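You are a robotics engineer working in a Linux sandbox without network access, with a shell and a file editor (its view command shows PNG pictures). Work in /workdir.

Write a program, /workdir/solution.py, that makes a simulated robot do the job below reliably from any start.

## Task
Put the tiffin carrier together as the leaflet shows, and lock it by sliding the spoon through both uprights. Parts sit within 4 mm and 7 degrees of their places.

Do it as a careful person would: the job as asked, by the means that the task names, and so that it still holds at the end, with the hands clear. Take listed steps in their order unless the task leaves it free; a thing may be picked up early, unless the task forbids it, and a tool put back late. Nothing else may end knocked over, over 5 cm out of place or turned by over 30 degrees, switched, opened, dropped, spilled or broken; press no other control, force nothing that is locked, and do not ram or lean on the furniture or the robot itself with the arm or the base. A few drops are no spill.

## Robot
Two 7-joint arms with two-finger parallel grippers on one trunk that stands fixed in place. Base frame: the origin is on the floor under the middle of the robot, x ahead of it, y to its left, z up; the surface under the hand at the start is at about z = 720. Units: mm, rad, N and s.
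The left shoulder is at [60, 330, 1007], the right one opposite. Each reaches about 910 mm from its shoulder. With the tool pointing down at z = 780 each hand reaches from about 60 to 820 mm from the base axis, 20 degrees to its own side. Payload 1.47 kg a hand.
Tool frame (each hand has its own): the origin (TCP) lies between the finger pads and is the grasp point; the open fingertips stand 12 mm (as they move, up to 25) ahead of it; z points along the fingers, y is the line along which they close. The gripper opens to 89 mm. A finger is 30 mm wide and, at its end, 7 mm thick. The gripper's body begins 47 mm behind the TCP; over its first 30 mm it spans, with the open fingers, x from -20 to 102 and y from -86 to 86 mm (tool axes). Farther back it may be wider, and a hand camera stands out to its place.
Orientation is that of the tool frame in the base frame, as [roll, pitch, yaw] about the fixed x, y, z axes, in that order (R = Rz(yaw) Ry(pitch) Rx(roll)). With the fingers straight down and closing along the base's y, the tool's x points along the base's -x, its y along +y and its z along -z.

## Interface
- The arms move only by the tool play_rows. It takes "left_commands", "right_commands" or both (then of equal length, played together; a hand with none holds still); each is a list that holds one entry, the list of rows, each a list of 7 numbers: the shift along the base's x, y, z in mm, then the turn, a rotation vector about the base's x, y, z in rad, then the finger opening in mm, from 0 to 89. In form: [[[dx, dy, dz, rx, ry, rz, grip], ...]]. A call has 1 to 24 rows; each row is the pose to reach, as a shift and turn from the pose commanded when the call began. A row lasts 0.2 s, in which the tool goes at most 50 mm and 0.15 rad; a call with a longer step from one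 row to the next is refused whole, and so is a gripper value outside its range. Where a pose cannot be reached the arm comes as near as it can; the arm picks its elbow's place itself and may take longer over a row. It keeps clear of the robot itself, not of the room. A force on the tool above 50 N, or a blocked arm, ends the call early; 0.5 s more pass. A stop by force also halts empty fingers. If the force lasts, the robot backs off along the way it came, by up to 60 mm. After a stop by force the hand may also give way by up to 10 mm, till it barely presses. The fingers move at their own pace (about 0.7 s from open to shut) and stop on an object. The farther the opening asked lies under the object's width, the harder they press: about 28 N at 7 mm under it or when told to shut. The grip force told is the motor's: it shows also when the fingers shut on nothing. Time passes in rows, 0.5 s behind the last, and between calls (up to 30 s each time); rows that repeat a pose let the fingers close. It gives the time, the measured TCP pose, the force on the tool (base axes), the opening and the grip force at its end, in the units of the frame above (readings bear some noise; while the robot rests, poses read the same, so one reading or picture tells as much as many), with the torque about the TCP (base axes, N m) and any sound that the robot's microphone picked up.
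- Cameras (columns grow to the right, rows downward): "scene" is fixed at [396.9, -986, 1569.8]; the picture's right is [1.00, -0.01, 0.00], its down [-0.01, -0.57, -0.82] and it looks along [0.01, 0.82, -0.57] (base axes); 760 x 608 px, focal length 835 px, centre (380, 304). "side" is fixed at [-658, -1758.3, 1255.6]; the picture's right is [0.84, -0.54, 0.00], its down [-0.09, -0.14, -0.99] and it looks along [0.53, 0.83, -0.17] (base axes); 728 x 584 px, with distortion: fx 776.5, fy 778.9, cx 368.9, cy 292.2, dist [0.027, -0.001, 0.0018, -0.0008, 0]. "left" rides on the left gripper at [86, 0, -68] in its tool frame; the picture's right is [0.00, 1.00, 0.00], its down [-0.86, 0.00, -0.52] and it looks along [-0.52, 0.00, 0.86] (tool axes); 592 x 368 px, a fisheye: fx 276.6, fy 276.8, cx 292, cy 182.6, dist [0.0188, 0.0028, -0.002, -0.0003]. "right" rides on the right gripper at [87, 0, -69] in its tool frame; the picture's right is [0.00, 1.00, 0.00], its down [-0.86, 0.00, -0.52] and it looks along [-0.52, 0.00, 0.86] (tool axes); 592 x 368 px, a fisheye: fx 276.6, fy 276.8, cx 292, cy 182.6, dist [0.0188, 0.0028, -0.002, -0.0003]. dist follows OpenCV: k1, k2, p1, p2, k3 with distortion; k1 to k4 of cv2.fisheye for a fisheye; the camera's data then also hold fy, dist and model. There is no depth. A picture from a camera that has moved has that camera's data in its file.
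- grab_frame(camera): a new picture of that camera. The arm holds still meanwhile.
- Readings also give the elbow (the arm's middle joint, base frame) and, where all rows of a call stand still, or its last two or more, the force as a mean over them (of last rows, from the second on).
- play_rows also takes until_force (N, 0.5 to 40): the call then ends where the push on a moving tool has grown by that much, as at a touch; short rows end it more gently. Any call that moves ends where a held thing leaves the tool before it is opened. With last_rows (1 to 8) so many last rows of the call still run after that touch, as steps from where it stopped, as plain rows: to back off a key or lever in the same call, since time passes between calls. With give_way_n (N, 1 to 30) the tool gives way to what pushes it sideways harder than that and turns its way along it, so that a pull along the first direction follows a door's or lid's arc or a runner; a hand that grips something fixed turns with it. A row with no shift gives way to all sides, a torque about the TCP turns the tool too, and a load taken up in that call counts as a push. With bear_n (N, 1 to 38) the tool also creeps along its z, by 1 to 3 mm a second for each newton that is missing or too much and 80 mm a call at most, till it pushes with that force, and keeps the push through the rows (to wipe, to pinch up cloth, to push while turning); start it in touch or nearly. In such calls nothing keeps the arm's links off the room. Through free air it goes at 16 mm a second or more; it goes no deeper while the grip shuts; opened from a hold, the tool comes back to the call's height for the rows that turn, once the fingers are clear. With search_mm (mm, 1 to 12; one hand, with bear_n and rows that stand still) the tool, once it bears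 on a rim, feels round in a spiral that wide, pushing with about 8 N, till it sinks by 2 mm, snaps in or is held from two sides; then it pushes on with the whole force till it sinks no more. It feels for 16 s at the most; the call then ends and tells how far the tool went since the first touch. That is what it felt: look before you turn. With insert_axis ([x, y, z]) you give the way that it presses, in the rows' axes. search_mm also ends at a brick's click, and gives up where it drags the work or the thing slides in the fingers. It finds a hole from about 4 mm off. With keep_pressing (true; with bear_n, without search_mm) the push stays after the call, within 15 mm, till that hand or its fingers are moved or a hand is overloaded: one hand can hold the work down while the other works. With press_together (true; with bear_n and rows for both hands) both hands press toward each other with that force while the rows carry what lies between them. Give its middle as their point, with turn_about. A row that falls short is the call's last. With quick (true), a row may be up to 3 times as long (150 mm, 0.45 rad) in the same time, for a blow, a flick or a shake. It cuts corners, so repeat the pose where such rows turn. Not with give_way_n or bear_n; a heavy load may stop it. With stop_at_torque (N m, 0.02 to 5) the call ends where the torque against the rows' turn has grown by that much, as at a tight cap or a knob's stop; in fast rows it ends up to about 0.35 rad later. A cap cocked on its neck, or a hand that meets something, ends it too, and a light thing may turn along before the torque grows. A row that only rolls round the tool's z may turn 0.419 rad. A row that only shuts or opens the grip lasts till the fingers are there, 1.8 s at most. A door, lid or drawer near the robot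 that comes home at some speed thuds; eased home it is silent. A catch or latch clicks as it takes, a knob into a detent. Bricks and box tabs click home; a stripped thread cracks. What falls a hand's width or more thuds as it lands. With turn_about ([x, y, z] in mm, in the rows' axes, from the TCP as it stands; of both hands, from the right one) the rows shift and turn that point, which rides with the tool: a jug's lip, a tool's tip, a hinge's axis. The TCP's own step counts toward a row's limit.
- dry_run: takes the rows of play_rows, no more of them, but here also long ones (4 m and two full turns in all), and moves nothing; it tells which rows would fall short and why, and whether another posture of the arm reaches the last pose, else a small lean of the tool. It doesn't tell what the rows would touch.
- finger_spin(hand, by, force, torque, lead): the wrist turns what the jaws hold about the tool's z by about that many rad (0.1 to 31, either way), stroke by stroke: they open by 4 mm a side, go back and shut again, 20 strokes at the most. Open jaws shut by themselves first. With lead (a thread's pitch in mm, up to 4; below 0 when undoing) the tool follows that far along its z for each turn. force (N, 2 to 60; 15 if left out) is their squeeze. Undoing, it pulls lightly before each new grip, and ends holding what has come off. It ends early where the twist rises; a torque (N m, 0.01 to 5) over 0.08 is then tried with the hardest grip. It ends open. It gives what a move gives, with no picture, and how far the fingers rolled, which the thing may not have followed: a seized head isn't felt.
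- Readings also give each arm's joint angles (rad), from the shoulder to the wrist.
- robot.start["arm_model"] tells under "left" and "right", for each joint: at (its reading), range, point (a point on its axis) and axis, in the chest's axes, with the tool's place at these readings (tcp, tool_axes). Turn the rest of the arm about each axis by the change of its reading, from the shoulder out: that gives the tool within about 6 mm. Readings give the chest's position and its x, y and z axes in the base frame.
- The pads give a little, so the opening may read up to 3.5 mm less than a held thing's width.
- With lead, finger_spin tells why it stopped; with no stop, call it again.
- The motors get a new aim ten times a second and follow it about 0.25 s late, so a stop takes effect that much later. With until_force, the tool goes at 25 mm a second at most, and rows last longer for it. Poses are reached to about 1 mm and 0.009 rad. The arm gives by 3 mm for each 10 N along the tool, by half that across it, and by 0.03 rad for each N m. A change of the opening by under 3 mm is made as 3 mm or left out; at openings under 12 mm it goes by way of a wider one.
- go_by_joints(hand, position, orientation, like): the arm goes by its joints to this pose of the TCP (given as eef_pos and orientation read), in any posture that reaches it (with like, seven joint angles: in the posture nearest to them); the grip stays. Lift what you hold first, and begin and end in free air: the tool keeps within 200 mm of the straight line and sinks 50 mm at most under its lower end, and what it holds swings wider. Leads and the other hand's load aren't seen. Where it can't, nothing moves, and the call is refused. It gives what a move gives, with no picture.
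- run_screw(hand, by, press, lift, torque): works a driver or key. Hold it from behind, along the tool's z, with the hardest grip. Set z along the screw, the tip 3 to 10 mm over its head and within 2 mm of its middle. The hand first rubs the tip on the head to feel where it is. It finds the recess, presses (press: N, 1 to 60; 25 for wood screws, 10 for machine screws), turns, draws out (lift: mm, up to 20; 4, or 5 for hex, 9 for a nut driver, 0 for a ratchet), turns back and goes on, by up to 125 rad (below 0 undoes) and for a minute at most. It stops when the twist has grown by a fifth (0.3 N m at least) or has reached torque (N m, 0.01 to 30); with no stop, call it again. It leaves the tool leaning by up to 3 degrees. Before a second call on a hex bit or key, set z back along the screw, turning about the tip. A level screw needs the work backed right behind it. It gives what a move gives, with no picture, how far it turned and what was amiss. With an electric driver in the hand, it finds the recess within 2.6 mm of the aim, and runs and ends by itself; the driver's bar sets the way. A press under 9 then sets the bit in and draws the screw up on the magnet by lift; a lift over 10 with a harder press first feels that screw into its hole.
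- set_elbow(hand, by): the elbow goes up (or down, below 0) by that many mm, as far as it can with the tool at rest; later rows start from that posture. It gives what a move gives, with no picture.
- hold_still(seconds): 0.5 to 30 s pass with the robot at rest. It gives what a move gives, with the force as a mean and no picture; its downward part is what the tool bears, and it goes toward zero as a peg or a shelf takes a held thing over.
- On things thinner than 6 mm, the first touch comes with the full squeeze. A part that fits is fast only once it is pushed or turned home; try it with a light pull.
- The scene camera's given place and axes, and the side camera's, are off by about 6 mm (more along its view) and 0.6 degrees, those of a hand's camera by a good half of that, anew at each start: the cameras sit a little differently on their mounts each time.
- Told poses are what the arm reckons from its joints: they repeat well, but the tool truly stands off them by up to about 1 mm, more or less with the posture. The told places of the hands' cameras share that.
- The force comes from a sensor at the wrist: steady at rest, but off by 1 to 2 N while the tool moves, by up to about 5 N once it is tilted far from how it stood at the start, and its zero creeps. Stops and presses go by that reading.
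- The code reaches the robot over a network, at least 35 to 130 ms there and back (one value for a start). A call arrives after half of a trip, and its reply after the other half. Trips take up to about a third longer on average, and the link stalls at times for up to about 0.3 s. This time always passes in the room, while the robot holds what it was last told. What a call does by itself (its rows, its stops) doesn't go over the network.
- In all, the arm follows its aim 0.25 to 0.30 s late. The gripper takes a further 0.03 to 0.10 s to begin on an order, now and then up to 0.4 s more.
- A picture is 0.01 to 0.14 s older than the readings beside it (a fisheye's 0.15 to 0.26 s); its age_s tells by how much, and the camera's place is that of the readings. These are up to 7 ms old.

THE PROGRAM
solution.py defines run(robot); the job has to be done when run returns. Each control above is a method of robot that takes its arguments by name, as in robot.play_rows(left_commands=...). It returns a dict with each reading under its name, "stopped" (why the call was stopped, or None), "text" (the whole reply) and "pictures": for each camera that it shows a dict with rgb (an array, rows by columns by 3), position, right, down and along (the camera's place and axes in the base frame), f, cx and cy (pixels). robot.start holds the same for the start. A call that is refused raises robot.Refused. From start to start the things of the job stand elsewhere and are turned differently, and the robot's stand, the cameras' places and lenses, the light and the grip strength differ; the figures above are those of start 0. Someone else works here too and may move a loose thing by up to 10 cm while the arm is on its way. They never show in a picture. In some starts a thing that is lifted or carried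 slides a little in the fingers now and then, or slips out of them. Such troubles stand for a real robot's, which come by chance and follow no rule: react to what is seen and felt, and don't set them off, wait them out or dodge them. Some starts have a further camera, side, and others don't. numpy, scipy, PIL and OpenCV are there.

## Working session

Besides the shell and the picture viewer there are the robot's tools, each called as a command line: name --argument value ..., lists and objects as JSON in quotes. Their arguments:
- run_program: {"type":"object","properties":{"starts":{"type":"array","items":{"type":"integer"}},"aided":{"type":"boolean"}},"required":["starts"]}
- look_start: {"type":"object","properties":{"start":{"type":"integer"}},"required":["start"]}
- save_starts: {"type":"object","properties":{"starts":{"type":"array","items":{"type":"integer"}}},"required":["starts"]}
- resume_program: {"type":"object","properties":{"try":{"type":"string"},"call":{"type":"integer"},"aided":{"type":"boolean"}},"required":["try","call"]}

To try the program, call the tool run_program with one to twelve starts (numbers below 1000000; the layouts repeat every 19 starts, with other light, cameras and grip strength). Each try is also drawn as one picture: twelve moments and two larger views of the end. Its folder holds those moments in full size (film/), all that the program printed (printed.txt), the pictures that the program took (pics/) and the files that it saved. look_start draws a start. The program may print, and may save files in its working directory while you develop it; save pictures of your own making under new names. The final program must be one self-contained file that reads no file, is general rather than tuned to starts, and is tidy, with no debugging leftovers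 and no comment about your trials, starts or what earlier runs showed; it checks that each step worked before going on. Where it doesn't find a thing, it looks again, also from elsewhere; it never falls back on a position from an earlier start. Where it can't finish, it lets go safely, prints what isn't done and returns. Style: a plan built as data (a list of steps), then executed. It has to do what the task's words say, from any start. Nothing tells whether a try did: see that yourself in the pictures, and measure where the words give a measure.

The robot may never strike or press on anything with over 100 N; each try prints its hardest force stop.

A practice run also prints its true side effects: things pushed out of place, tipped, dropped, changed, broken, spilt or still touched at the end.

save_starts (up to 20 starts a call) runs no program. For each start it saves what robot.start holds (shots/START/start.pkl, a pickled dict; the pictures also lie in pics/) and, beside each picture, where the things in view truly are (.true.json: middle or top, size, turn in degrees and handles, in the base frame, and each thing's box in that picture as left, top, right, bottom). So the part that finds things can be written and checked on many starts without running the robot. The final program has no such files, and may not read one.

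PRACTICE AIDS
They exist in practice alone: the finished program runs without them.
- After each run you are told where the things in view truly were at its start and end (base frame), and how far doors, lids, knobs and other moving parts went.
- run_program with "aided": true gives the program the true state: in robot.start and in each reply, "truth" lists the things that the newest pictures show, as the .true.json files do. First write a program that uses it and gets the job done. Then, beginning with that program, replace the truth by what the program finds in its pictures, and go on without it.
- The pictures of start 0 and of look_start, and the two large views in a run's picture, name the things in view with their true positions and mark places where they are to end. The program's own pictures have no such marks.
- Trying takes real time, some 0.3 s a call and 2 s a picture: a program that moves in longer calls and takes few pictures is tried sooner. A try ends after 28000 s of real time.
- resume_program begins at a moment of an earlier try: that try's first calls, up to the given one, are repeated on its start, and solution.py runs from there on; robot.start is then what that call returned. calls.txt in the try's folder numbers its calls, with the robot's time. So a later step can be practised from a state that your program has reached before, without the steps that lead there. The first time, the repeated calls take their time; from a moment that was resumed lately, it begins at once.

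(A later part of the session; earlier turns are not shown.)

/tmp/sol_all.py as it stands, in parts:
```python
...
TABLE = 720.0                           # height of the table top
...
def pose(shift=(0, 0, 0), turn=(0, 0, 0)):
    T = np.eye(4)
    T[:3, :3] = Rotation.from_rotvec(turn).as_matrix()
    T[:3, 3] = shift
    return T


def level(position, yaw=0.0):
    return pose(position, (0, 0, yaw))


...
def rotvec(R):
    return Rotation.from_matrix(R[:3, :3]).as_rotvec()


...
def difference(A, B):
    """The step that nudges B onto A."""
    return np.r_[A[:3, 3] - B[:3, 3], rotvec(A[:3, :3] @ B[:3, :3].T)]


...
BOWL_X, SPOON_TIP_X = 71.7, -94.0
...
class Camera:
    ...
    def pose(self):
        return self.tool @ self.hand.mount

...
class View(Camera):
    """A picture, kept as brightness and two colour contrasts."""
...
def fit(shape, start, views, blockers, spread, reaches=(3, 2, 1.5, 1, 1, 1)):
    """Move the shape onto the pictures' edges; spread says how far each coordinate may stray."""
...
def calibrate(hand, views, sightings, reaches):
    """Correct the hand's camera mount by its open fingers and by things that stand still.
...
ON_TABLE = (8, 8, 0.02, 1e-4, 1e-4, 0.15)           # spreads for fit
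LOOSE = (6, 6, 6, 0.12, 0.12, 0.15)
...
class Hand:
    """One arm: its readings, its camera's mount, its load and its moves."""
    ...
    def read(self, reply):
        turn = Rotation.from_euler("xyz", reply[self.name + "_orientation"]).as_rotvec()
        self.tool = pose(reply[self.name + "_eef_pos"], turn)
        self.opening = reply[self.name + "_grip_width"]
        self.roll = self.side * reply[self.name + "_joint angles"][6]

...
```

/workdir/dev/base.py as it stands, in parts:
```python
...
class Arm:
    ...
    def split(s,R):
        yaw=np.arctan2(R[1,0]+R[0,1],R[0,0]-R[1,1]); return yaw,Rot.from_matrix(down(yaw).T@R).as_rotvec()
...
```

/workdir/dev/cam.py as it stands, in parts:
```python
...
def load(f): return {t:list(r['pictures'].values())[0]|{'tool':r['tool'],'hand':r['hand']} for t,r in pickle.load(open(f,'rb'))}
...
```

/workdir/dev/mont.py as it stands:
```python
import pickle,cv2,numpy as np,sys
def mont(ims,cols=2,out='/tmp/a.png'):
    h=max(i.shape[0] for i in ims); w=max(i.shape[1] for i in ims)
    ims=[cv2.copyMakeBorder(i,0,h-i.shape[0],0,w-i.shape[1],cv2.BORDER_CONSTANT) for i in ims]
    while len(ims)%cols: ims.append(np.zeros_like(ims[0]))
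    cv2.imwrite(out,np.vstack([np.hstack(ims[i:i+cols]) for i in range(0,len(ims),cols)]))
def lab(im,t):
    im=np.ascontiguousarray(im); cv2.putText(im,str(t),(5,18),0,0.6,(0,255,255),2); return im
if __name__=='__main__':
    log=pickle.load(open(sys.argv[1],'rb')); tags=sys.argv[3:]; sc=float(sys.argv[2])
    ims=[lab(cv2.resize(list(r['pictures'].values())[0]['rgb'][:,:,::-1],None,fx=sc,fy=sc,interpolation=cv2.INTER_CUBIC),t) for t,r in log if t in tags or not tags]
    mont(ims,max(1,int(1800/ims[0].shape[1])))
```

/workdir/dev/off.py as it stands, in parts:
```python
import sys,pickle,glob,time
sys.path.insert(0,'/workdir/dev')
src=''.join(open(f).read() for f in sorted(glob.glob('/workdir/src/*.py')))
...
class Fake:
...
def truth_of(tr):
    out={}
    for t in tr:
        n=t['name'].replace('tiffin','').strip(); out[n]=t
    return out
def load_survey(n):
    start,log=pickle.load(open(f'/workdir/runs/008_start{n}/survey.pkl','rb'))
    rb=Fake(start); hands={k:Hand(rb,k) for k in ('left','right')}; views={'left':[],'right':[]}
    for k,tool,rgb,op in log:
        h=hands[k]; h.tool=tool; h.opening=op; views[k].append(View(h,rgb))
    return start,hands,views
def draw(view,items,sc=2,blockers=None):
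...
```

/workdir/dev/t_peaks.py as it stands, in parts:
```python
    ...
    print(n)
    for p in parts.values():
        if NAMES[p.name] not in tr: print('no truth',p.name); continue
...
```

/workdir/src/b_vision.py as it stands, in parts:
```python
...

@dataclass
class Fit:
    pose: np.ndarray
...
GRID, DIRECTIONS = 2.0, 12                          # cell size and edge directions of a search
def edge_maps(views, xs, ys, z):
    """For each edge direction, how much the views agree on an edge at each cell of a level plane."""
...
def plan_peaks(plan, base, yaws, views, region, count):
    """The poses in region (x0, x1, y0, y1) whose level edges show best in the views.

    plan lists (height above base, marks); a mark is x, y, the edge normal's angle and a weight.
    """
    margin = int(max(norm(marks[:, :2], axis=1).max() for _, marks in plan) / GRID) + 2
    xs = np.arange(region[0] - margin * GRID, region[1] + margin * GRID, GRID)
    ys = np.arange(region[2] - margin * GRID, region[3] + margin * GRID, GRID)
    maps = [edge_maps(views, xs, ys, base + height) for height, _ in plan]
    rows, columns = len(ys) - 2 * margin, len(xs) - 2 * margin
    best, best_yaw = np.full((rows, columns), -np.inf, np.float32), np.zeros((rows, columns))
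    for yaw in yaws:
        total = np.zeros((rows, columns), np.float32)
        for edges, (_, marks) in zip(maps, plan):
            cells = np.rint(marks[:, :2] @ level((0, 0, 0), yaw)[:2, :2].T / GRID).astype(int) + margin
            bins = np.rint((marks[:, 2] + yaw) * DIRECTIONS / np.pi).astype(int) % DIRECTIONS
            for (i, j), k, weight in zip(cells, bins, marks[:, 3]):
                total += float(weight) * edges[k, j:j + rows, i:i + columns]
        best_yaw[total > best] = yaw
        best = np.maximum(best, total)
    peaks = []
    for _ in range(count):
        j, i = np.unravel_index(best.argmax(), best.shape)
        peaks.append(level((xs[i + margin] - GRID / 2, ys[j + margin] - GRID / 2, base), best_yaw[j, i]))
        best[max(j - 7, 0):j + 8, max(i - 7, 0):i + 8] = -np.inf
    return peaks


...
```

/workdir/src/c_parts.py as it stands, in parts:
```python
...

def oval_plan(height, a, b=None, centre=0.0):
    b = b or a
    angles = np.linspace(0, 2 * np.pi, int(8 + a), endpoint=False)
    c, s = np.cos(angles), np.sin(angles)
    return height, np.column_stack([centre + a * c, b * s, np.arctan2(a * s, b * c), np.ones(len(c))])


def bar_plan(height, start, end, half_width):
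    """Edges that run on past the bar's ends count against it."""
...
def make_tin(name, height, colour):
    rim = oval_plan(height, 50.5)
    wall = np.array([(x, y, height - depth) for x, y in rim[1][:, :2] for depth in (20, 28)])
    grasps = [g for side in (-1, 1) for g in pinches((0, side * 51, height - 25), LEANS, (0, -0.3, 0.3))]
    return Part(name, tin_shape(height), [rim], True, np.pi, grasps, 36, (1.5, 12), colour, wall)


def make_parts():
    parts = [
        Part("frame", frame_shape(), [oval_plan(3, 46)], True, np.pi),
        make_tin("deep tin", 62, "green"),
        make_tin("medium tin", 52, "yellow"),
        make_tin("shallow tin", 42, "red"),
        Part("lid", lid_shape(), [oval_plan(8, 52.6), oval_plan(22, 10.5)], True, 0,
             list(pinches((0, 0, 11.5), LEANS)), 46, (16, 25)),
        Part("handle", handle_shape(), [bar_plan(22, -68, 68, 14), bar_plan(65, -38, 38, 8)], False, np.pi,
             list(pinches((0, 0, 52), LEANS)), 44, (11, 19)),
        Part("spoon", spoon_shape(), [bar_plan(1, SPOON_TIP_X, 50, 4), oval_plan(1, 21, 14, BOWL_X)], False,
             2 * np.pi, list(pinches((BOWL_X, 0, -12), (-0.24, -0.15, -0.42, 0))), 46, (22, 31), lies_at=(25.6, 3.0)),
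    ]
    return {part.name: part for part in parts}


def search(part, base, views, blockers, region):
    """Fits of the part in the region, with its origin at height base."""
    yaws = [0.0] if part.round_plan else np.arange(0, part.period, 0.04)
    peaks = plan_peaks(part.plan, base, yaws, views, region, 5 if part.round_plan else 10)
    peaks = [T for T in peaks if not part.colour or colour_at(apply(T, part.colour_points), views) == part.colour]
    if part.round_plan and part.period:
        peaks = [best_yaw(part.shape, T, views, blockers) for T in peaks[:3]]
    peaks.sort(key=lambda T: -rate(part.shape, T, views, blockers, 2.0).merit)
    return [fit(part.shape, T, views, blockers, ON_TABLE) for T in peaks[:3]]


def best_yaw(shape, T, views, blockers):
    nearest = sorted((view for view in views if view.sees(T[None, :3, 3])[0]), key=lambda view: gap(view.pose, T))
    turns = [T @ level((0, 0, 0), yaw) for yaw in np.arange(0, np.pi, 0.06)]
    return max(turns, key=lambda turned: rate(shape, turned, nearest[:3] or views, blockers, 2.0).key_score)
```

View /tmp/a.png

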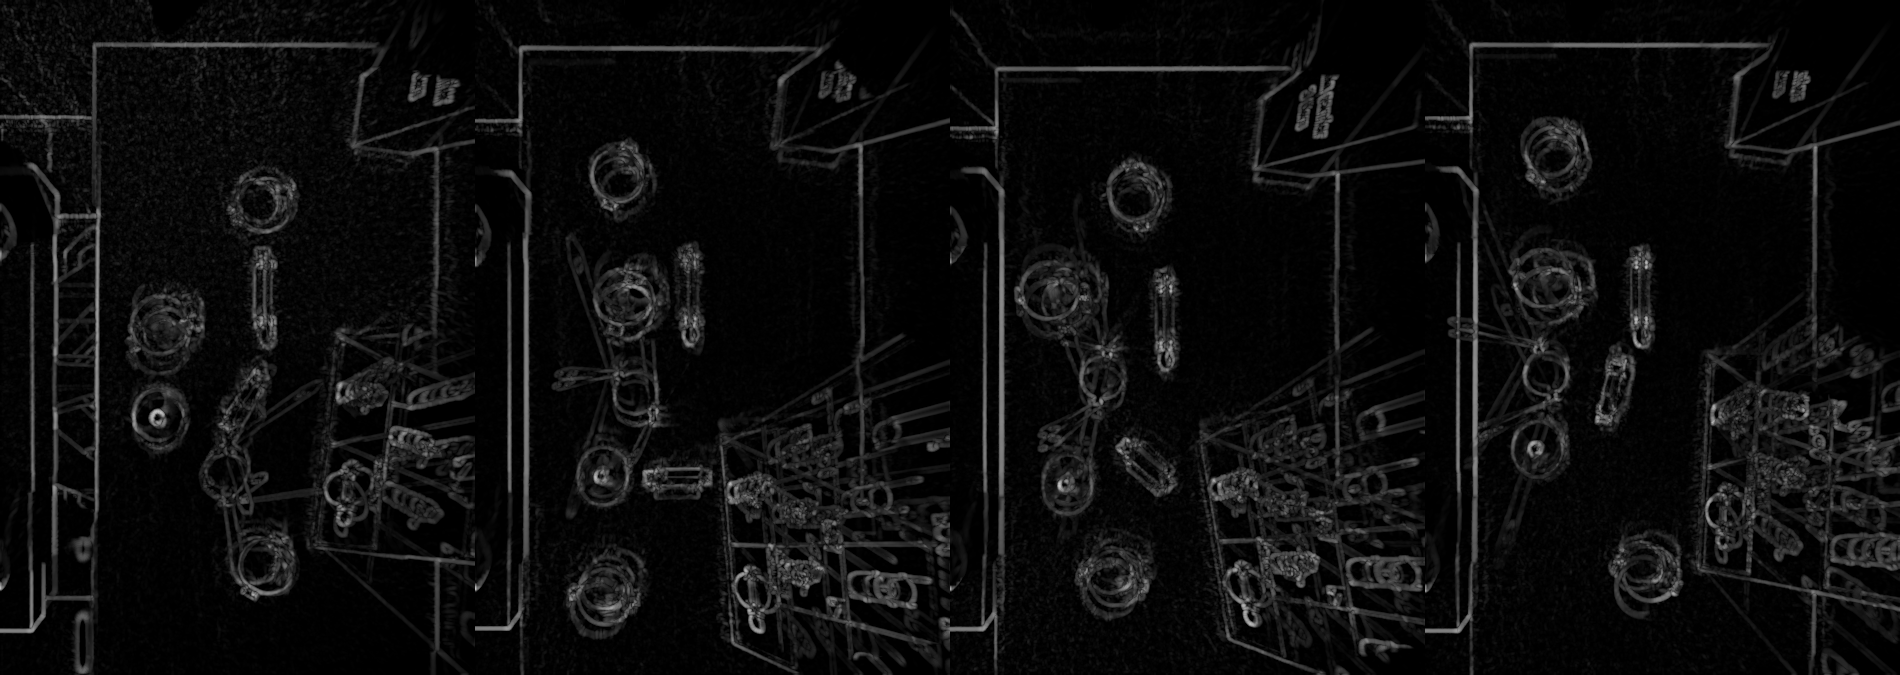

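```bash
cd /workdir; python3 - <<'EOF'
s=open('src/b_vision.py').read()
s=s.replace('''    plan lists (height above base, marks); a mark is x, y, the edge normal's angle and a weight.
''','''    plan lists groups (height above base, marks), which all have to show. A mark is x, y and
    the angle of the edge's normal.
''')
s=s.replace('''    maps = [edge_maps(views, xs, ys, base + height) for height, _ in plan]
''','''    maps = {height: edge_maps(views, xs, ys, base + height) for height in dict(plan)}
''')
a=s.index("        total = np.zeros((rows, columns), np.float32)\n        for edges"); b=s.index("        best_yaw[total > best]")
s=s[:a]+'''        total = 1
        for height, marks in plan:
            cells = np.rint(marks[:, :2] @ level((0, 0, 0), yaw)[:2, :2].T / GRID).astype(int) + margin
            bins = np.rint((marks[:, 2] + yaw) * DIRECTIONS / np.pi).astype(int) % DIRECTIONS
            shown = sum(maps[height][k, j:j + rows, i:i + columns] for (i, j), k in zip(cells, bins))
            total = total * np.maximum(shown / len(marks) + 0.01, 0)
'''+s[b:]
open('src/b_vision.py','w').write(s)
s=open('src/c_parts.py').read()
a=s.index("def oval_plan"); b=s.index("@dataclass\nclass Grasp")
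s=s[:a]+'''def oval(a, b=None, centre=0.0):
    b = b or a
    angles = np.linspace(0, 2 * np.pi, int(8 + a), endpoint=False)
    c, s = np.cos(angles), np.sin(angles)
    return np.column_stack([centre + a * c, b * s, np.arctan2(a * s, b * c)])


def sides(start, end, half_width):
    return np.array([(x, k * half_width, np.pi / 2) for x in np.arange(start + 2, end, 6.0) for k in (-1, 1)])


def ends(half_length, half_width):
    return np.array([(k * half_length, y, 0) for y in np.arange(1 - half_width, half_width, 3.0) for k in (-1, 1)])


'''+s[b:]
s=s.replace("rim = oval_plan(height, 50.5)","rim = oval(50.5)").replace("rim[1][:, :2]","rim[:, :2]").replace("[rim], True","[(height, rim)], True")
s=s.replace("[oval_plan(3, 46)]","[(3, oval(46))]").replace("[oval_plan(8, 52.6), oval_plan(22, 10.5)]","[(8, oval(52.6)), (22, oval(10.5))]")
s=s.replace("[bar_plan(22, -68, 68, 14), bar_plan(65, -38, 38, 8)], False, np.pi,\n             ","[(22, sides(-68, 68, 14)), (22, ends(68, 14)), (65, sides(-38, 38, 8))],\n             False, np.pi, ")
s=s.replace("[bar_plan(1, SPOON_TIP_X, 50, 4), oval_plan(1, 21, 14, BOWL_X)]","[(1, sides(SPOON_TIP_X, 50, 4)), (1, oval(21, 14, BOWL_X))]")
open('src/c_parts.py','w').write(s)
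s=open('dev/t_peaks.py').read()
s=s.replace("    for p in parts.values():","    for p in [parts[k] for k in ('lid','handle','spoon')]:")
open('dev/t_peaks.py','w').write(s)
EOF
export OMP_NUM_THREADS=1 OPENBLAS_NUM_THREADS=1; python3 dev/t_peaks.py 1 2 3 4 6 8 > /tmp/o1 2>&1 & python3 dev/t_peaks.py 9 10 13 14 16 25 > /tmp/o2 2>&1; wait; cat /tmp/o1 /tmp/o2 | paste - - - -
```

```text
1	  lid          rank 0 d 0.0 	  handle       rank 0 d 2.2 	  spoon        rank 0 d 2.2 
2	  lid          rank 0 d 1.0 	  handle       rank 0 d 2.2 	  spoon        rank 0 d 2.2 
3	  lid          rank 0 d 1.0 	  handle       rank 0 d 1.4 	  spoon        rank 0 d 3.6 
4	  lid          rank 0 d 1.0 	  handle       rank 0 d 1.0 	  spoon        rank 0 d 2.2 
6	  lid          rank 0 d 1.4 	  handle       rank 0 d 1.0 	  spoon        rank 0 d 1.0 
8	  lid          rank 0 d 0.0 	  handle       rank 0 d 1.0 	  spoon        rank 0 d 2.2 
9	  lid          rank 0 d 1.0 	  handle       rank 0 d 1.4 	  spoon        rank 0 d 2.2 
10	  lid          rank 0 d 1.4 	  handle       rank 0 d 1.4 	  spoon        rank 0 d 3.6 
13	  lid          rank 0 d 2.2 	  handle       rank 0 d 2.0 	  spoon        rank 0 d 4.1 
14	  lid          rank 0 d 1.4 	  handle       rank 0 d 1.0 	  spoon        rank 0 d 1.0 
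16	  lid          rank 0 d 2.0 	  handle       rank 0 d 2.2 	  spoon        rank 0 d 1.0 
25	  lid          rank 0 d 1.4 	  handle       rank 0 d 1.0 	  spoon        rank 0 d 2.2 
```

```bash
cd /workdir; sed -i 's/5 if part.round_plan else 10/5/' src/c_parts.py; cat > dev/t_cal.py <<'EOF'
import sys; sys.path.insert(0,'/workdir/dev')
from off import *
NAMES={'frame':'frame','deep tin':'deep  tin','medium tin':'medium  tin','shallow tin':'shallow  tin','lid':'lid','handle':'handle','spoon':'spoon'}
for n in map(int,sys.argv[1:]):
    start,hands,views=load_survey(n); tr=truth_of(start['truth']); t0=time.process_time()
    parts=make_parts(); bl=lambda v:v.own
    for p in parts.values():
        t=tr[NAMES[p.name]]; p.pose=level((*t['centre'][:2],TABLE+p.lies_at[0]),np.radians(t['yaw']))
    def rep(k):
        out=[]
        for p in parts.values():
            f=fit(p.shape,p.pose,views[k],bl,ON_TABLE)
            if f.seen>80: out.append([*(f.pose[:2,3]-p.pose[:2,3]),f.merit])
        out=np.array(out); return 'mean err %s rms %.2f merit %.3f'%(out[:,:2].mean(0),np.sqrt((out[:,:2]**2).mean()),out[:,2].mean())
    for k,h in hands.items():
        calibrate(h,views[k],[],(10,7,5,3,2,1.5,1,1)); d=lambda:difference(inv(h.told_mount)@h.mount,np.eye(4))*[1,1,1,1e3,1e3,1e3]
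        print(n,k,'fingers',d(),rep(k))
        calibrate(h,views[k],[(p.shape,p.pose,bl) for p in parts.values()],(2,1.5,1,1,1))
        print(n,k,'joint  ',d(),rep(k))
EOF
export OMP_NUM_THREADS=1 OPENBLAS_NUM_THREADS=1; python3 dev/t_cal.py 1 2 3 4 6 8 > /tmp/o1 2>&1 & python3 dev/t_cal.py 9 10 13 14 16 25 > /tmp/o2 2>&1; wait; cat /tmp/o1 /tmp/o2
```

```text
1 left fingers [-1.37 -2.42  1.76  0.62  2.47  5.66] mean err [-0.53 -0.01] rms 0.71 merit 0.579
1 left joint   [-1.53 -2.63  1.84 -1.53  3.63  5.29] mean err [-0.11  0.03] rms 0.35 merit 0.593
1 right fingers [-1.02  1.56  1.68 -0.02 -1.96 -2.01] mean err [-0.03  0.04] rms 0.29 merit 0.622
1 right joint   [-0.93  1.46  1.71 -1.03 -2.53 -1.68] mean err [ 0.04 -0.13] rms 0.26 merit 0.627
2 left fingers [-1.18  2.71 -3.12 -1.1   0.79  1.06] mean err [ 0.5  -1.85] rms 1.48 merit 0.655
2 left joint   [-0.96  2.46 -3.05 -3.47 -0.86  1.38] mean err [ 0.68 -1.45] rms 1.31 merit 0.674
2 right fingers [-0.44  0.47 -1.05  0.87 -2.66 -4.44] mean err [ 0.51 -0.56] rms 0.87 merit 0.627
2 right joint   [-0.5   0.75 -1.15  3.62 -2.17 -4.54] mean err [ 0.37 -0.31] rms 0.72 merit 0.665
3 left fingers [ 0.35 -3.34 -0.6  -2.93 -1.12 -0.82] mean err [-2.21 -1.09] rms 2.13 merit 0.551
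3 left joint   [ 0.91 -3.88 -0.38 -8.32 -5.35 -0.19] mean err [-1.32 -1.04] rms 1.23 merit 0.673
3 right fingers [ 0.35 -2.21 -3.   -1.82 -1.56 -3.94] mean err [-1.09  0.61] rms 1.02 merit 0.714
3 right joint   [ 0.32 -2.32 -2.96 -2.92 -1.39 -4.05] mean err [-0.99  0.44] rms 0.90 merit 0.716
4 left fingers [-3.6   2.66 -3.65  0.21 -0.98 -0.96] mean err [0.54 0.2 ] rms 0.64 merit 0.633
4 left joint   [-3.5   2.72 -3.67  0.76 -1.64 -0.76] mean err [0.49 0.12] rms 0.57 merit 0.639
4 right fingers [-1.07 -2.03 -3.7   1.02 -0.17  3.6 ] mean err [-0.35  0.02] rms 0.67 merit 0.605
4 right joint   [-1.37 -2.16 -3.63 -0.19  2.32  3.75] mean err [-0.27 -0.16] rms 0.47 merit 0.625
6 left fingers [-0.98  0.17  3.93 -0.56  4.68  6.11] mean err [-0.21 -0.11] rms 0.32 merit 0.613
6 left joint   [-1.26  0.18  3.93 -0.55  6.68  5.2 ] mean err [-0.32  0.39] rms 0.53 merit 0.624
6 right fingers [ 0.9   0.9   2.54 -0.46  1.68  0.82] mean err [ 0.5  -0.61] rms 0.61 merit 0.551
6 right joint   [0.36 1.09 2.47 1.38 5.82 0.05] mean err [ 0.68 -0.02] rms 0.58 merit 0.626
8 left fingers [-1.01  0.97 -1.32  1.14  4.36 -0.13] mean err [-0.17 -0.8 ] rms 1.12 merit 0.512
8 left joint   [-1.67  0.43 -1.12 -4.22  9.1  -1.56] mean err [ 0.24 -0.09] rms 0.35 merit 0.615
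8 right fingers [-1.57 -4.22 -0.18 -1.77 -0.17  2.36] mean err [-0.75  0.08] rms 0.75 merit 0.700
8 right joint   [-1.43 -4.31 -0.15 -2.64 -1.06  2.91] mean err [-0.5   0.01] rms 0.56 merit 0.707
9 left fingers [ 5.09  1.74 -2.68  0.3   6.16 -2.09] mean err [0.64 0.  ] rms 0.76 merit 0.499
9 left joint   [ 4.26  1.86 -2.79  1.6  12.17 -3.56] mean err [0.2  0.26] rms 0.36 merit 0.588
9 right fingers [ 1.07 -0.86 -2.22  0.11  2.3   2.21] mean err [-0.92 -0.19] rms 0.82 merit 0.545
9 right joint   [ 0.25 -1.   -2.15 -1.17  8.52  1.32] mean err [-0.39  0.14] rms 0.34 merit 0.653
10 left fingers [ 0.59 -0.02 -5.63 -2.74  1.99  0.27] mean err [-1.1  -0.45] rms 0.95 merit 0.541
10 left joint   [ 0.43 -0.77 -5.37 -9.81  3.04 -0.09] mean err [-0.24  0.32] rms 0.44 merit 0.657
10 right fingers [ 0.52  0.35  3.24 -0.58 -0.96 -0.19] mean err [-0.99  0.92] rms 1.30 merit 0.619
10 right joint   [ 0.54  0.01  3.38 -4.16 -1.01  0.  ] mean err [-0.77  0.28] rms 0.73 merit 0.667
13 left fingers [-0.4  -1.63 -7.24 -1.43 -0.79 -3.8 ] mean err [ 0.28 -2.38] rms 1.76 merit 0.605
13 left joint   [-0.32 -2.06 -7.09 -5.33 -1.55 -4.07] mean err [ 0.74 -2.13] rms 1.65 merit 0.645
13 right fingers [ 3.6   0.73 -4.41 -0.86  1.27  0.78] mean err [-1.18  1.48] rms 1.51 merit 0.465
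13 right joint   [ 3.82 -0.08 -4.1  -8.61 -0.19  1.45] mean err [-1.06  0.41] rms 0.85 merit 0.639
14 left fingers [ 1.15  0.37 -3.19 -1.75 -2.76 -7.39] mean err [-0.33  0.16] rms 0.76 merit 0.620
14 left joint   [ 1.71  0.21 -3.12 -3.38 -6.8  -6.4 ] mean err [-0.11  0.19] rms 0.29 merit 0.658
14 right fingers [-3.55 -2.14 -4.94 -1.83 -0.42 -0.75] mean err [-0.22  0.4 ] rms 0.52 merit 0.628
14 right joint   [-3.96 -2.53 -4.77 -5.66  2.46 -1.68] mean err [-0.03 -0.12] rms 0.30 merit 0.699
16 left fingers [ 0.24  1.04 -1.78 -0.93  2.59  4.23] mean err [-0.32 -1.07] rms 1.00 merit 0.507
16 left joint   [ 0.09  0.31 -1.52 -8.05  3.54  3.64] mean err [-0.36  0.11] rms 0.57 merit 0.611
16 right fingers [ 0.91 -0.24 -1.71  0.02  0.18  2.2 ] mean err [-0.16  1.12] rms 0.84 merit 0.643
16 right joint   [ 0.72 -0.07 -1.77  1.68  1.44  1.55] mean err [-0.46  1.21] rms 0.96 merit 0.671
25 left fingers [ 2.53  0.43 -2.48 -2.1   5.22  3.62] mean err [ 0.34 -0.93] rms 1.21 merit 0.464
25 left joint   [ 1.91 -0.26 -2.24 -8.87  9.51  1.81] mean err [0.75 0.97] rms 0.94 merit 0.601
25 right fingers [-3.16 -1.62  3.02 -2.28  1.53  5.3 ] mean err [-0.08  1.26] rms 1.36 merit 0.487
25 right joint   [ -3.42  -2.41   3.36 -10.39   3.51   4.84] mean err [0.48 0.06] rms 0.44 merit 0.659
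```

```bash
cd /workdir; cat > dev/t_hold.py <<'EOF'
import sys; sys.path.insert(0,'/workdir/dev')
from off import *
NAMES={'frame':'frame','deep tin':'deep  tin','medium tin':'medium  tin','shallow tin':'shallow  tin','lid':'lid','handle':'handle','spoon':'spoon'}
start=pickle.load(open('shots/0/start.pkl','rb')); log=pickle.load(open('runs/007_start0/log.pkl','rb'))
hands={k:Hand(Fake(start),k) for k in ('left','right')}
for k,e in (('left',[-2.8,-2.3,-12.1,-.0036,.0007,.0004]),('right',[1.3,-1.05,-3.3,.0017,.0016,.0015])): hands[k].mount=hands[k].told_mount@pose(e[:3],e[3:])
parts=make_parts(); ims={}
def tp(p,t):
    z=t['foot_top_z'][0] if p.name!='spoon' else t['centre'][2]+1.6
    return level((*t['centre'][:2],z),np.radians(t['yaw']))
for tag,r in log:
    n,st=tag.split('_'); p=[p for p in parts.values() if p.name.startswith(n)][0]; h=hands[r['hand']]; pic=r['pictures'][h.name]
    if st.startswith('w'): continue
    h.tool=pose(r['tool'][0],rotvec(r['tool'][1])); h.opening=pic['width']; tr=truth_of(r['truth'])
    for q in parts.values():
        if NAMES[q.name] in tr: q.pose=tp(q,tr[NAMES[q.name]])
    v=View(h,pic['rgb']); bl=lambda q:(lambda v:v.own+[(o.shape,o.pose) for o in parts.values() if o is not q and o.pose is not None])
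    t0=time.process_time()
    f=fit(p.shape,p.pose,[v],bl(p),LOOSE if st not in('above','down') else ON_TABLE,(8,5,3,2,1.5,1,1)); d=difference(f.pose,p.pose); p.pose=f.pose
    s='%-15s %s %s m %.2f %.2f seen %3.0f t %.2f'%(tag,d[:3],np.degrees(d[3:]),f.score,f.key_score,f.seen,time.process_time()-t0); items=[(p.shape,f.pose)]
    im=draw(v,items,1,bl(p))
    if st not in ('above','down','closed','lift'):
        F=parts['frame']; g=fit(F.shape,F.pose,[v],bl(F),ON_TABLE); d=difference(g.pose,F.pose)
        s+=' | frame %s %.1f m %.2f %.2f seen %3.0f'%(d[:2],np.degrees(d[5]),g.score,g.key_score,g.seen)
        im=np.maximum(im,draw(v,[(F.shape,g.pose)],1,bl(F)))
    print(s); ims[tag]=lab(im,tag)
mont([ims[t] for t in 'deep_above deep_down deep_hover deep_tips deep_low medium_hover lid_down lid_hover handle_down handle_hover spoon_front spoon_in100'.split()],3)
EOF
python3 dev/t_hold.py
```

```text
deep_above      [ 0.56  0.7  -0.  ] [-0.   -0.    0.16] m 0.57 0.47 seen 220 t 0.06
deep_down       [0.45 0.67 0.  ] [-0.   -0.    0.21] m 0.63 0.54 seen 200 t 0.05
deep_closed     [ 0.34 -0.04 -0.14] [-0.13 -0.2  -0.55] m 0.62 0.53 seen 195 t 0.05
deep_lift       [0.01 0.53 0.4 ] [-0.28 -0.28 -0.49] m 0.60 0.44 seen 197 t 0.05
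deep_hover      [ 0.51  0.6  -0.44] [-0.13  0.14 -0.18] m 0.65 0.66 seen 196 t 0.06 | frame [0.78 0.22] -0.3 m 0.70 0.71 seen  87
deep_tips       [0.53 0.02 0.26] [ 0.03  0.17 -0.03] m 0.65 0.56 seen 196 t 0.06 | frame [0.5  0.03] -0.4 m 0.64 0.65 seen 111
deep_low        [0.23 0.74 0.77] [0.22 0.24 0.44] m 0.62 0.45 seen 146 t 0.05 | frame [ 2.42 -0.48] -1.7 m 0.63 0.66 seen 119
deep_touch      [ 0.47 -0.07 -0.04] [0.02 0.17 0.45] m 0.63 0.46 seen 142 t 0.05 | frame [ 2.55 -0.76] -1.8 m 0.65 0.67 seen 113
deep_open       [0.33 0.06 0.06] [0.11 0.27 0.52] m 0.63 0.43 seen 148 t 0.06 | frame [ 3.68 -0.78] -2.4 m 0.65 0.67 seen 114
deep_out        [ 1.21  1.74 -4.74] [0.2  0.13 0.45] m 0.57 0.54 seen 132 t 0.06 | frame [ 0.7  -0.06] -0.8 m 0.63 0.65 seen 131
medium_above    [-0.71 -0.57 -0.  ] [-0.   -0.   -0.42] m 0.69 0.75 seen 218 t 0.05
medium_down     [-0.53 -0.2  -0.  ] [-0.   0.  -0.5] m 0.75 0.72 seen 200 t 0.05
medium_closed   [-0.94  0.23 -0.34] [-0.2   0.16 -0.08] m 0.78 0.74 seen 196 t 0.05
medium_lift     [-0.71 -0.27  0.41] [-0.43  0.17  0.04] m 0.78 0.75 seen 196 t 0.06
medium_hover    [-0.99 -0.39  0.37] [-0.13 -0.24  0.21] m 0.75 0.78 seen 198 t 0.05 | frame [ 0.17 -0.89] -0.2 m 0.70 0.72 seen  61
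medium_tips     [-0.68  0.1   0.36] [-0.12 -0.24  0.17] m 0.74 0.71 seen 195 t 0.05 | frame [ 0.12 -0.7 ] -0.4 m 0.72 0.76 seen  73
medium_low      [-0.52 -0.85  0.2 ] [-0.15 -0.25  0.18] m 0.72 0.65 seen 147 t 0.06 | frame [-1.16 -0.53] -0.1 m 0.70 0.71 seen 122
medium_touch    [-0.35  0.02  0.46] [-0.09  0.02  0.13] m 0.72 0.66 seen 144 t 0.05 | frame [-1.15 -0.3 ] -0.0 m 0.67 0.69 seen 116
medium_open     [-0.58  0.14 -0.04] [0.15 0.1  0.03] m 0.70 0.64 seen 150 t 0.05 | frame [-1.43 -0.39] -0.1 m 0.67 0.69 seen 117
medium_out      [-0.48 -1.75 -3.95] [-0.71 -1.02  1.4 ] m 0.58 0.56 seen 154 t 0.06 | frame [-1.4  -0.94] 0.3 m 0.71 0.73 seen 110
shallow_above   [ 0.16  0.45 -0.  ] [ 0.    0.   -0.68] m 0.60 0.55 seen 214 t 0.06
shallow_down    [0.17 0.28 0.  ] [ 0.    0.   -0.69] m 0.63 0.59 seen 200 t 0.06
shallow_closed  [-0.79  0.85  0.3 ] [ 0.5   0.14 -0.06] m 0.65 0.60 seen 191 t 0.05
shallow_lift    [-0.2  -0.03 -0.07] [0.37 0.36 0.01] m 0.65 0.58 seen 192 t 0.06
shallow_hover   [-0.18  0.3   0.61] [ 0.16  0.24 -0.  ] m 0.73 0.74 seen 192 t 0.06 | frame [-0.17 -0.08] 0.4 m 0.59 0.63 seen  63
shallow_tips    [ 0.29  0.38 -0.07] [0.22 0.15 0.1 ] m 0.71 0.71 seen 192 t 0.06 | frame [-0.21  0.1 ] 0.5 m 0.62 0.66 seen  78
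shallow_low     [-0.03 -0.06  0.25] [ 0.16  0.44 -0.14] m 0.70 0.67 seen 145 t 0.06 | frame [1.   0.46] 0.2 m 0.63 0.66 seen 133
shallow_touch   [0.24 0.36 0.03] [ 0.25  0.33 -0.08] m 0.64 0.66 seen 145 t 0.06 | frame [2.12 0.05] 0.8 m 0.61 0.63 seen 140
shallow_open    [0.09 0.26 0.02] [ 0.23  0.5  -0.14] m 0.67 0.66 seen 156 t 0.06 | frame [2.05 0.07] 0.7 m 0.62 0.64 seen 140
shallow_out     [0.41 0.34 0.11] [0.38 0.45 0.19] m 0.61 0.52 seen 171 t 0.06 | frame [0.51 0.77] -0.4 m 0.61 0.65 seen  72
lid_above       [-0.33 -0.97 -0.  ] [ 0.    0.   -0.29] m 0.75 0.74 seen 121 t 0.04
lid_down        [-0.41 -0.72  0.  ] [-0.    0.    0.21] m 0.69 0.68 seen 113 t 0.04
lid_closed      [-0.13 -0.25  0.01] [-0.78  0.06 -2.61] m 0.63 0.42 seen 112 t 0.04
lid_lift        [-0.21 -0.16  0.16] [-0.61  0.07 -2.64] m 0.63 0.44 seen 112 t 0.03
lid_hover       [-0.18 -0.22 -0.16] [-0.24  0.21 -2.54] m 0.60 0.36 seen 112 t 0.04 | frame [ 0.03 -0.03] 0.0 m 0.54 0.57 seen  34
lid_tips        [-0.42 -0.17 -0.07] [-0.94 -0.28 -0.07] m 0.61 0.28 seen 115 t 0.04 | frame [-0.42  0.25] -0.4 m 0.63 0.65 seen  59
lid_low         [-0.47 -0.44 -0.22] [-0.17  0.85 -2.44] m 0.61 0.35 seen 104 t 0.04 | frame [-0.61 -0.01] -0.4 m 0.73 0.75 seen 129
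lid_touch       [-0.1  -1.02 -0.01] [-0.02  0.7  -2.29] m 0.59 0.32 seen 104 t 0.04 | frame [-0.3  0.1] -0.4 m 0.75 0.76 seen 136
lid_open        [-0.28 -0.02  0.52] [-0.08  0.28  0.07] m 0.73 0.72 seen 105 t 0.04 | frame [-0.3   0.09] -0.4 m 0.73 0.74 seen 136
lid_out         [-0.36 -1.16 -0.77] [-0.07 -0.03 -0.43] m 0.76 0.77 seen 102 t 0.04 | frame [-0.49  0.07] -0.3 m 0.67 0.69 seen  68
handle_above    [-1.33  0.43 -0.  ] [ 0.   -0.   -0.22] m 0.66 0.56 seen 231 t 0.06
handle_down     [-1.29  0.57  0.  ] [-0.   -0.   -0.34] m 0.65 0.66 seen 239 t 0.06
handle_closed   [-0.85  0.97 -1.32] [-0.02 -0.99 -0.23] m 0.59 0.67 seen 166 t 0.05
handle_lift     [-1.39  0.78 -3.9 ] [-0.91 -1.16 -0.01] m 0.61 0.69 seen 172 t 0.05
handle_hover    [-0.04  0.29 -3.77] [ 2.01 -0.9  -0.26] m 0.49 0.58 seen 175 t 0.05 | frame [-0.89  1.18] -0.8 m 0.30 0.33 seen  21
handle_tips     [-0.81 -1.54 -2.63] [ 0.58 -0.28 -0.32] m 0.49 0.61 seen 173 t 0.05 | frame [-0.03 -0.13] 0.3 m 0.36 0.39 seen  19
handle_low      [-1.59 -0.92 -1.06] [ 0.3  -0.11 -0.16] m 0.46 0.58 seen 169 t 0.05 | frame [-0.11 -0.13] 0.1 m 0.44 0.47 seen  29
handle_touch    [-0.81 -0.93 -1.65] [ 0.36 -0.09 -0.  ] m 0.46 0.56 seen 168 t 0.06 | frame [-0.59  0.21] -0.7 m 0.40 0.43 seen  34
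handle_open     [-0.91 -1.01  0.47] [-0.52  0.29 -0.14] m 0.60 0.55 seen 233 t 0.07 | frame [-0.6   0.26] -0.8 m 0.40 0.43 seen  34
handle_out      [-1.42 -1.46 -1.09] [-0.46  0.25 -0.11] m 0.58 0.64 seen 221 t 0.06 | frame [-0.51 -0.01] -0.3 m 0.56 0.61 seen  21
spoon_above     [0.35 0.55 0.  ] [-0.    0.   -0.01] m 0.80 0.71 seen 119 t 0.04
spoon_down      [0.07 0.46 0.  ] [-0.   -0.    0.05] m 0.87 0.84 seen  78 t 0.03
spoon_closed    [ 0.27 -0.31  1.72] [ 0.55 -0.63 -0.5 ] m 0.87 0.87 seen  75 t 0.04
spoon_lift      [ 0.1  -0.26  1.13] [ 0.38 -0.49 -0.58] m 0.78 0.75 seen  73 t 0.04
spoon_front     [0.1  1.92 0.96] [1.14 0.29 0.56] m 0.86 0.82 seen  75 t 0.04 | frame [ 0.82 -4.68] -0.6 m 0.64 0.69 seen  22
spoon_in130     [0.45 1.43 0.52] [ 0.73  1.84 -0.23] m 0.90 0.87 seen  74 t 0.04 | frame [-1.52 -3.5 ] 0.2 m 0.41 0.45 seen  20
spoon_in100     [0.78 1.27 0.71] [ 1.18  2.03 -0.25] m 0.87 0.87 seen  74 t 0.04 | frame [-2.24 -5.45] 0.2 m 0.28 0.31 seen  21
spoon_in50      [0.55 1.31 1.87] [ 0.16  0.87 -0.42] m 0.68 0.92 seen  70 t 0.04 | frame [ 1.39 -0.9 ] 1.5 m 0.39 0.41 seen  70
spoon_in20      [0.1  1.81 1.33] [ 0.53  0.77 -0.6 ] m 0.60 0.86 seen  62 t 0.04 | frame [ 0.96 -1.15] 1.1 m 0.49 0.50 seen  84
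spoon_in10      [-0.06  2.11  1.09] [ 0.54  0.58 -0.82] m 0.62 0.87 seen  61 t 0.04 | frame [ 0.18 -0.43] 0.2 m 0.48 0.49 seen  81
spoon_in0       [ 1.35  2.12 -0.04] [2.27 1.55 0.98] m 0.70 0.84 seen  52 t 0.04 | frame [ 0.32 -0.34] 0.2 m 0.47 0.48 seen  82
spoon_open      [-1.55 -2.53 -1.74] [-1.39  0.79 -0.57] m 0.62 0.78 seen  60 t 0.04 | frame [ 0.59 -0.23] 0.4 m 0.49 0.50 seen  84
spoon_out       [ 0.05  0.43 -0.75] [-0.35  0.47  0.35] m 0.69 0.83 seen  66 t 0.05 | frame [-1.25  0.81] -0.5 m 0.30 0.31 seen  44
```

View /tmp/a.png

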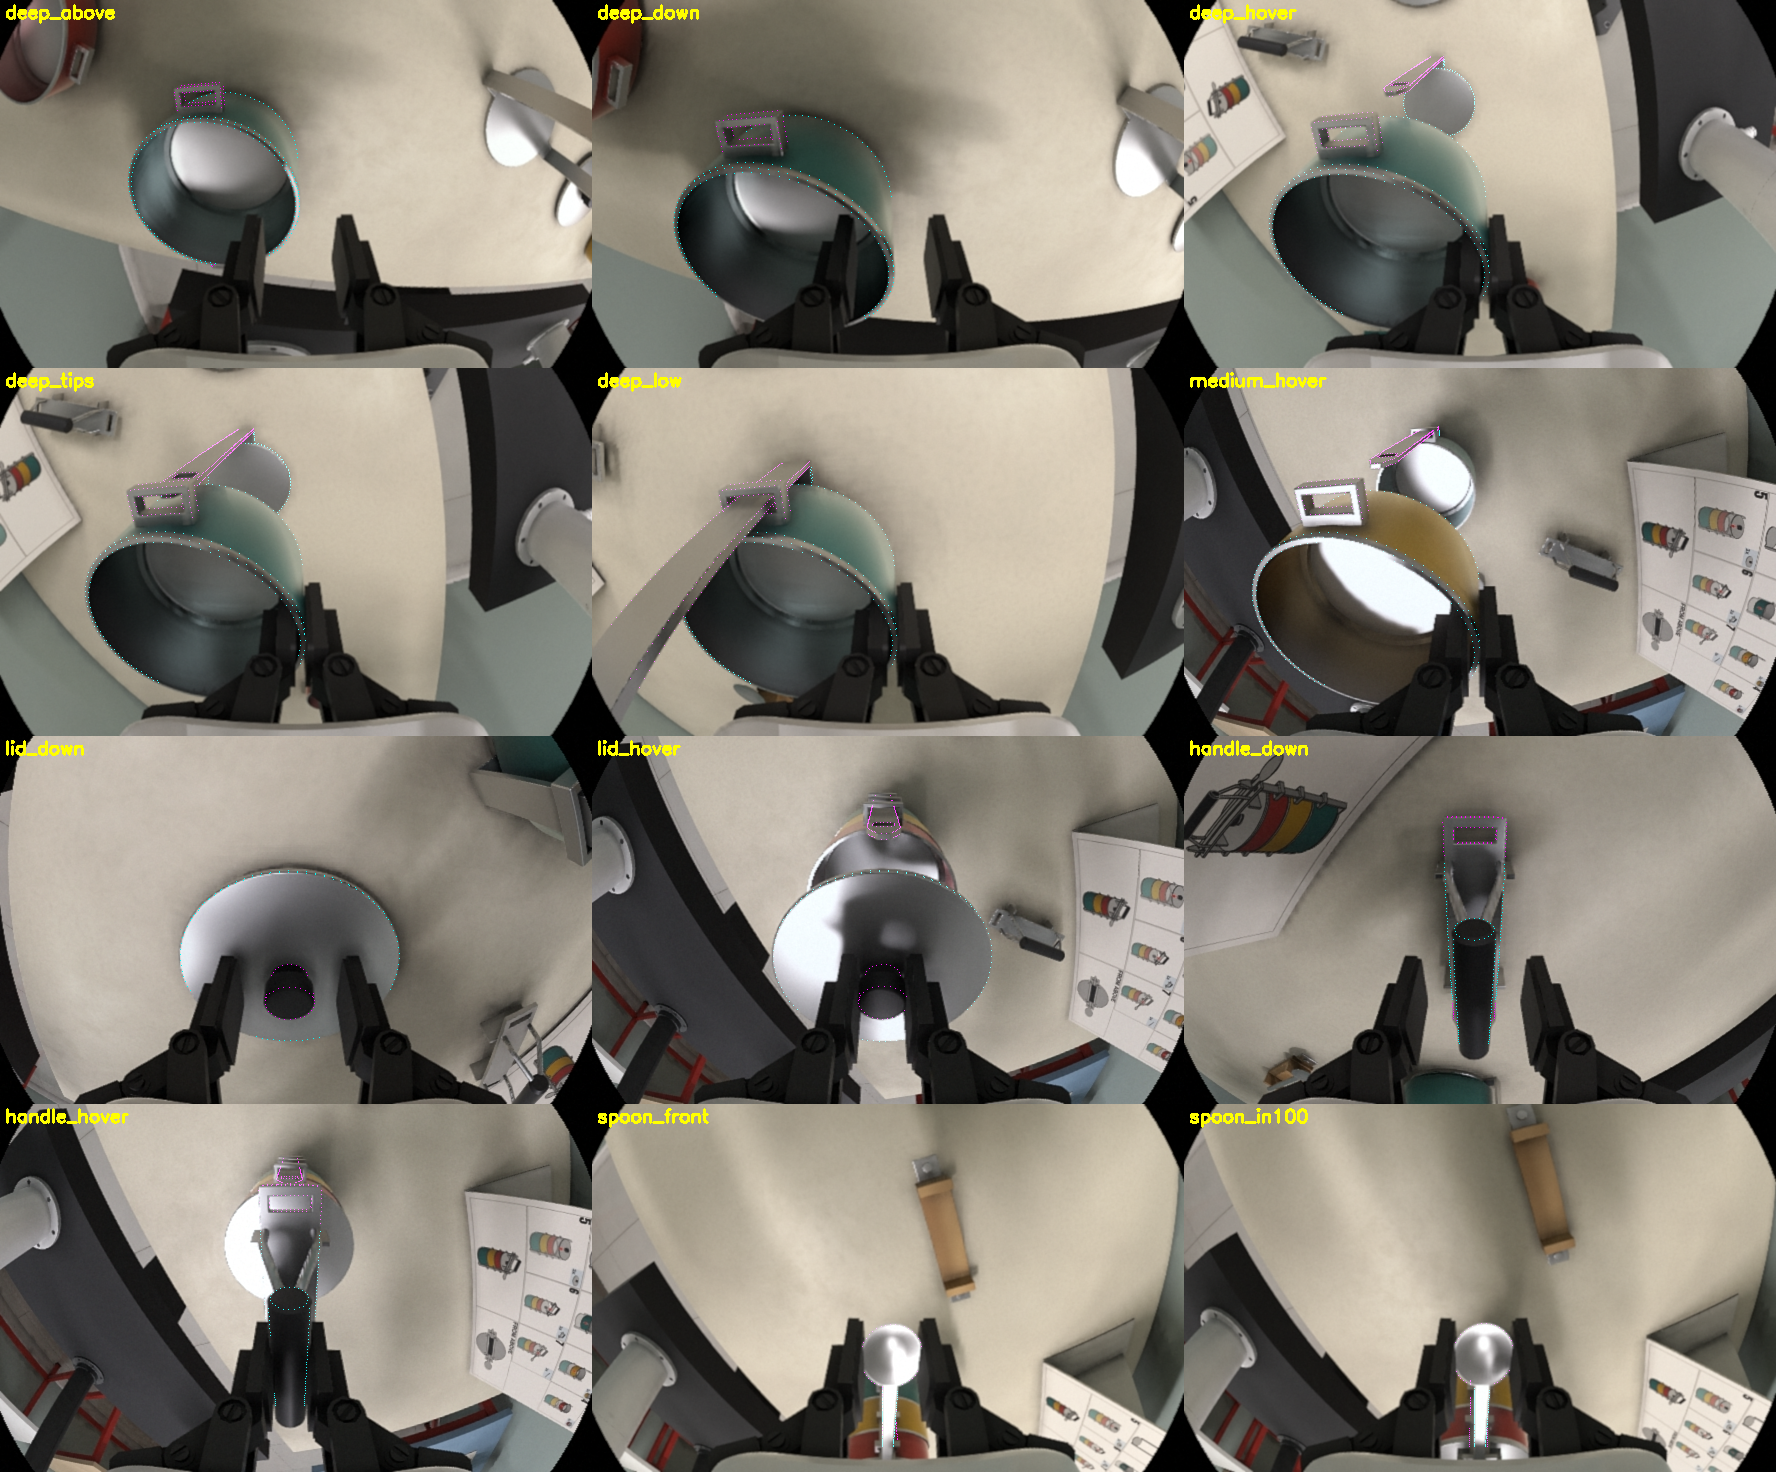

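```bash
cd /workdir; cat >> dev/t_hold.py <<'EOF'
EOF
python3 - <<'EOF'
import sys; sys.path.insert(0,'/workdir/dev')
from off import *
start=pickle.load(open('shots/0/start.pkl','rb')); log=pickle.load(open('runs/007_start0/log.pkl','rb'))
hands={k:Hand(Fake(start),k) for k in ('left','right')}
for k,e in (('left',[-2.8,-2.3,-12.1,-.0036,.0007,.0004]),('right',[1.3,-1.05,-3.3,.0017,.0016,.0015])): hands[k].mount=hands[k].told_mount@pose(e[:3],e[3:])
p=make_parts()['handle']; ims=[]
for tag,r in log:
    if tag not in ('handle_down','handle_lift','handle_hover'): continue
    h=hands[r['hand']]; pic=r['pictures'][h.name]
    h.tool=pose(r['tool'][0],rotvec(r['tool'][1])); h.opening=pic['width']; t=truth_of(r['truth'])['handle']
    T=level((*t['centre'][:2],t['foot_top_z'][0]),np.radians(t['yaw'])); v=View(h,pic['rgb'])
    f=fit(p.shape,T,[v],lambda v:v.own,LOOSE); print(tag,difference(f.pose,T),f.score,f.key_score,t)
    v.rgb=(255*(v.rgb/255.)**.55).astype(np.uint8)
    ims.append(draw(v,[(p.shape,f.pose)],4,lambda v:v.own)[280:1400,900:1460])
mont(ims,3)
EOF
```

```text
handle_down [-1.07  0.44  0.96  0.    0.   -0.01] 0.6626658039712457 0.6520890002433042 {'name': 'tiffin handle', 'centre': [607.0, -4.0, 756.0], 'size': [136.0, 40.0, 73.0], 'yaw': 141.0, 'tilt': 0, 'foot_top_z': [720.0, 793.0]}
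handle_lift [-1.05  0.48 -4.67 -0.02 -0.03 -0.  ] 0.6049899341936381 0.6673901890625737 {'name': 'tiffin handle', 'centre': [607.0, -4.0, 786.0], 'size': [136.0, 40.0, 73.0], 'yaw': 141.0, 'tilt': 0, 'foot_top_z': [750.0, 823.0]}
handle_hover [-0.02  0.44 -3.49  0.04 -0.02 -0.  ] 0.49379581020914254 0.578972214078745 {'name': 'tiffin handle', 'centre': [447.0, 163.0, 966.0], 'size': [136.0, 40.0, 73.0], 'yaw': -109.0, 'tilt': 0, 'foot_top_z': [930.0, 1003.0]}
```

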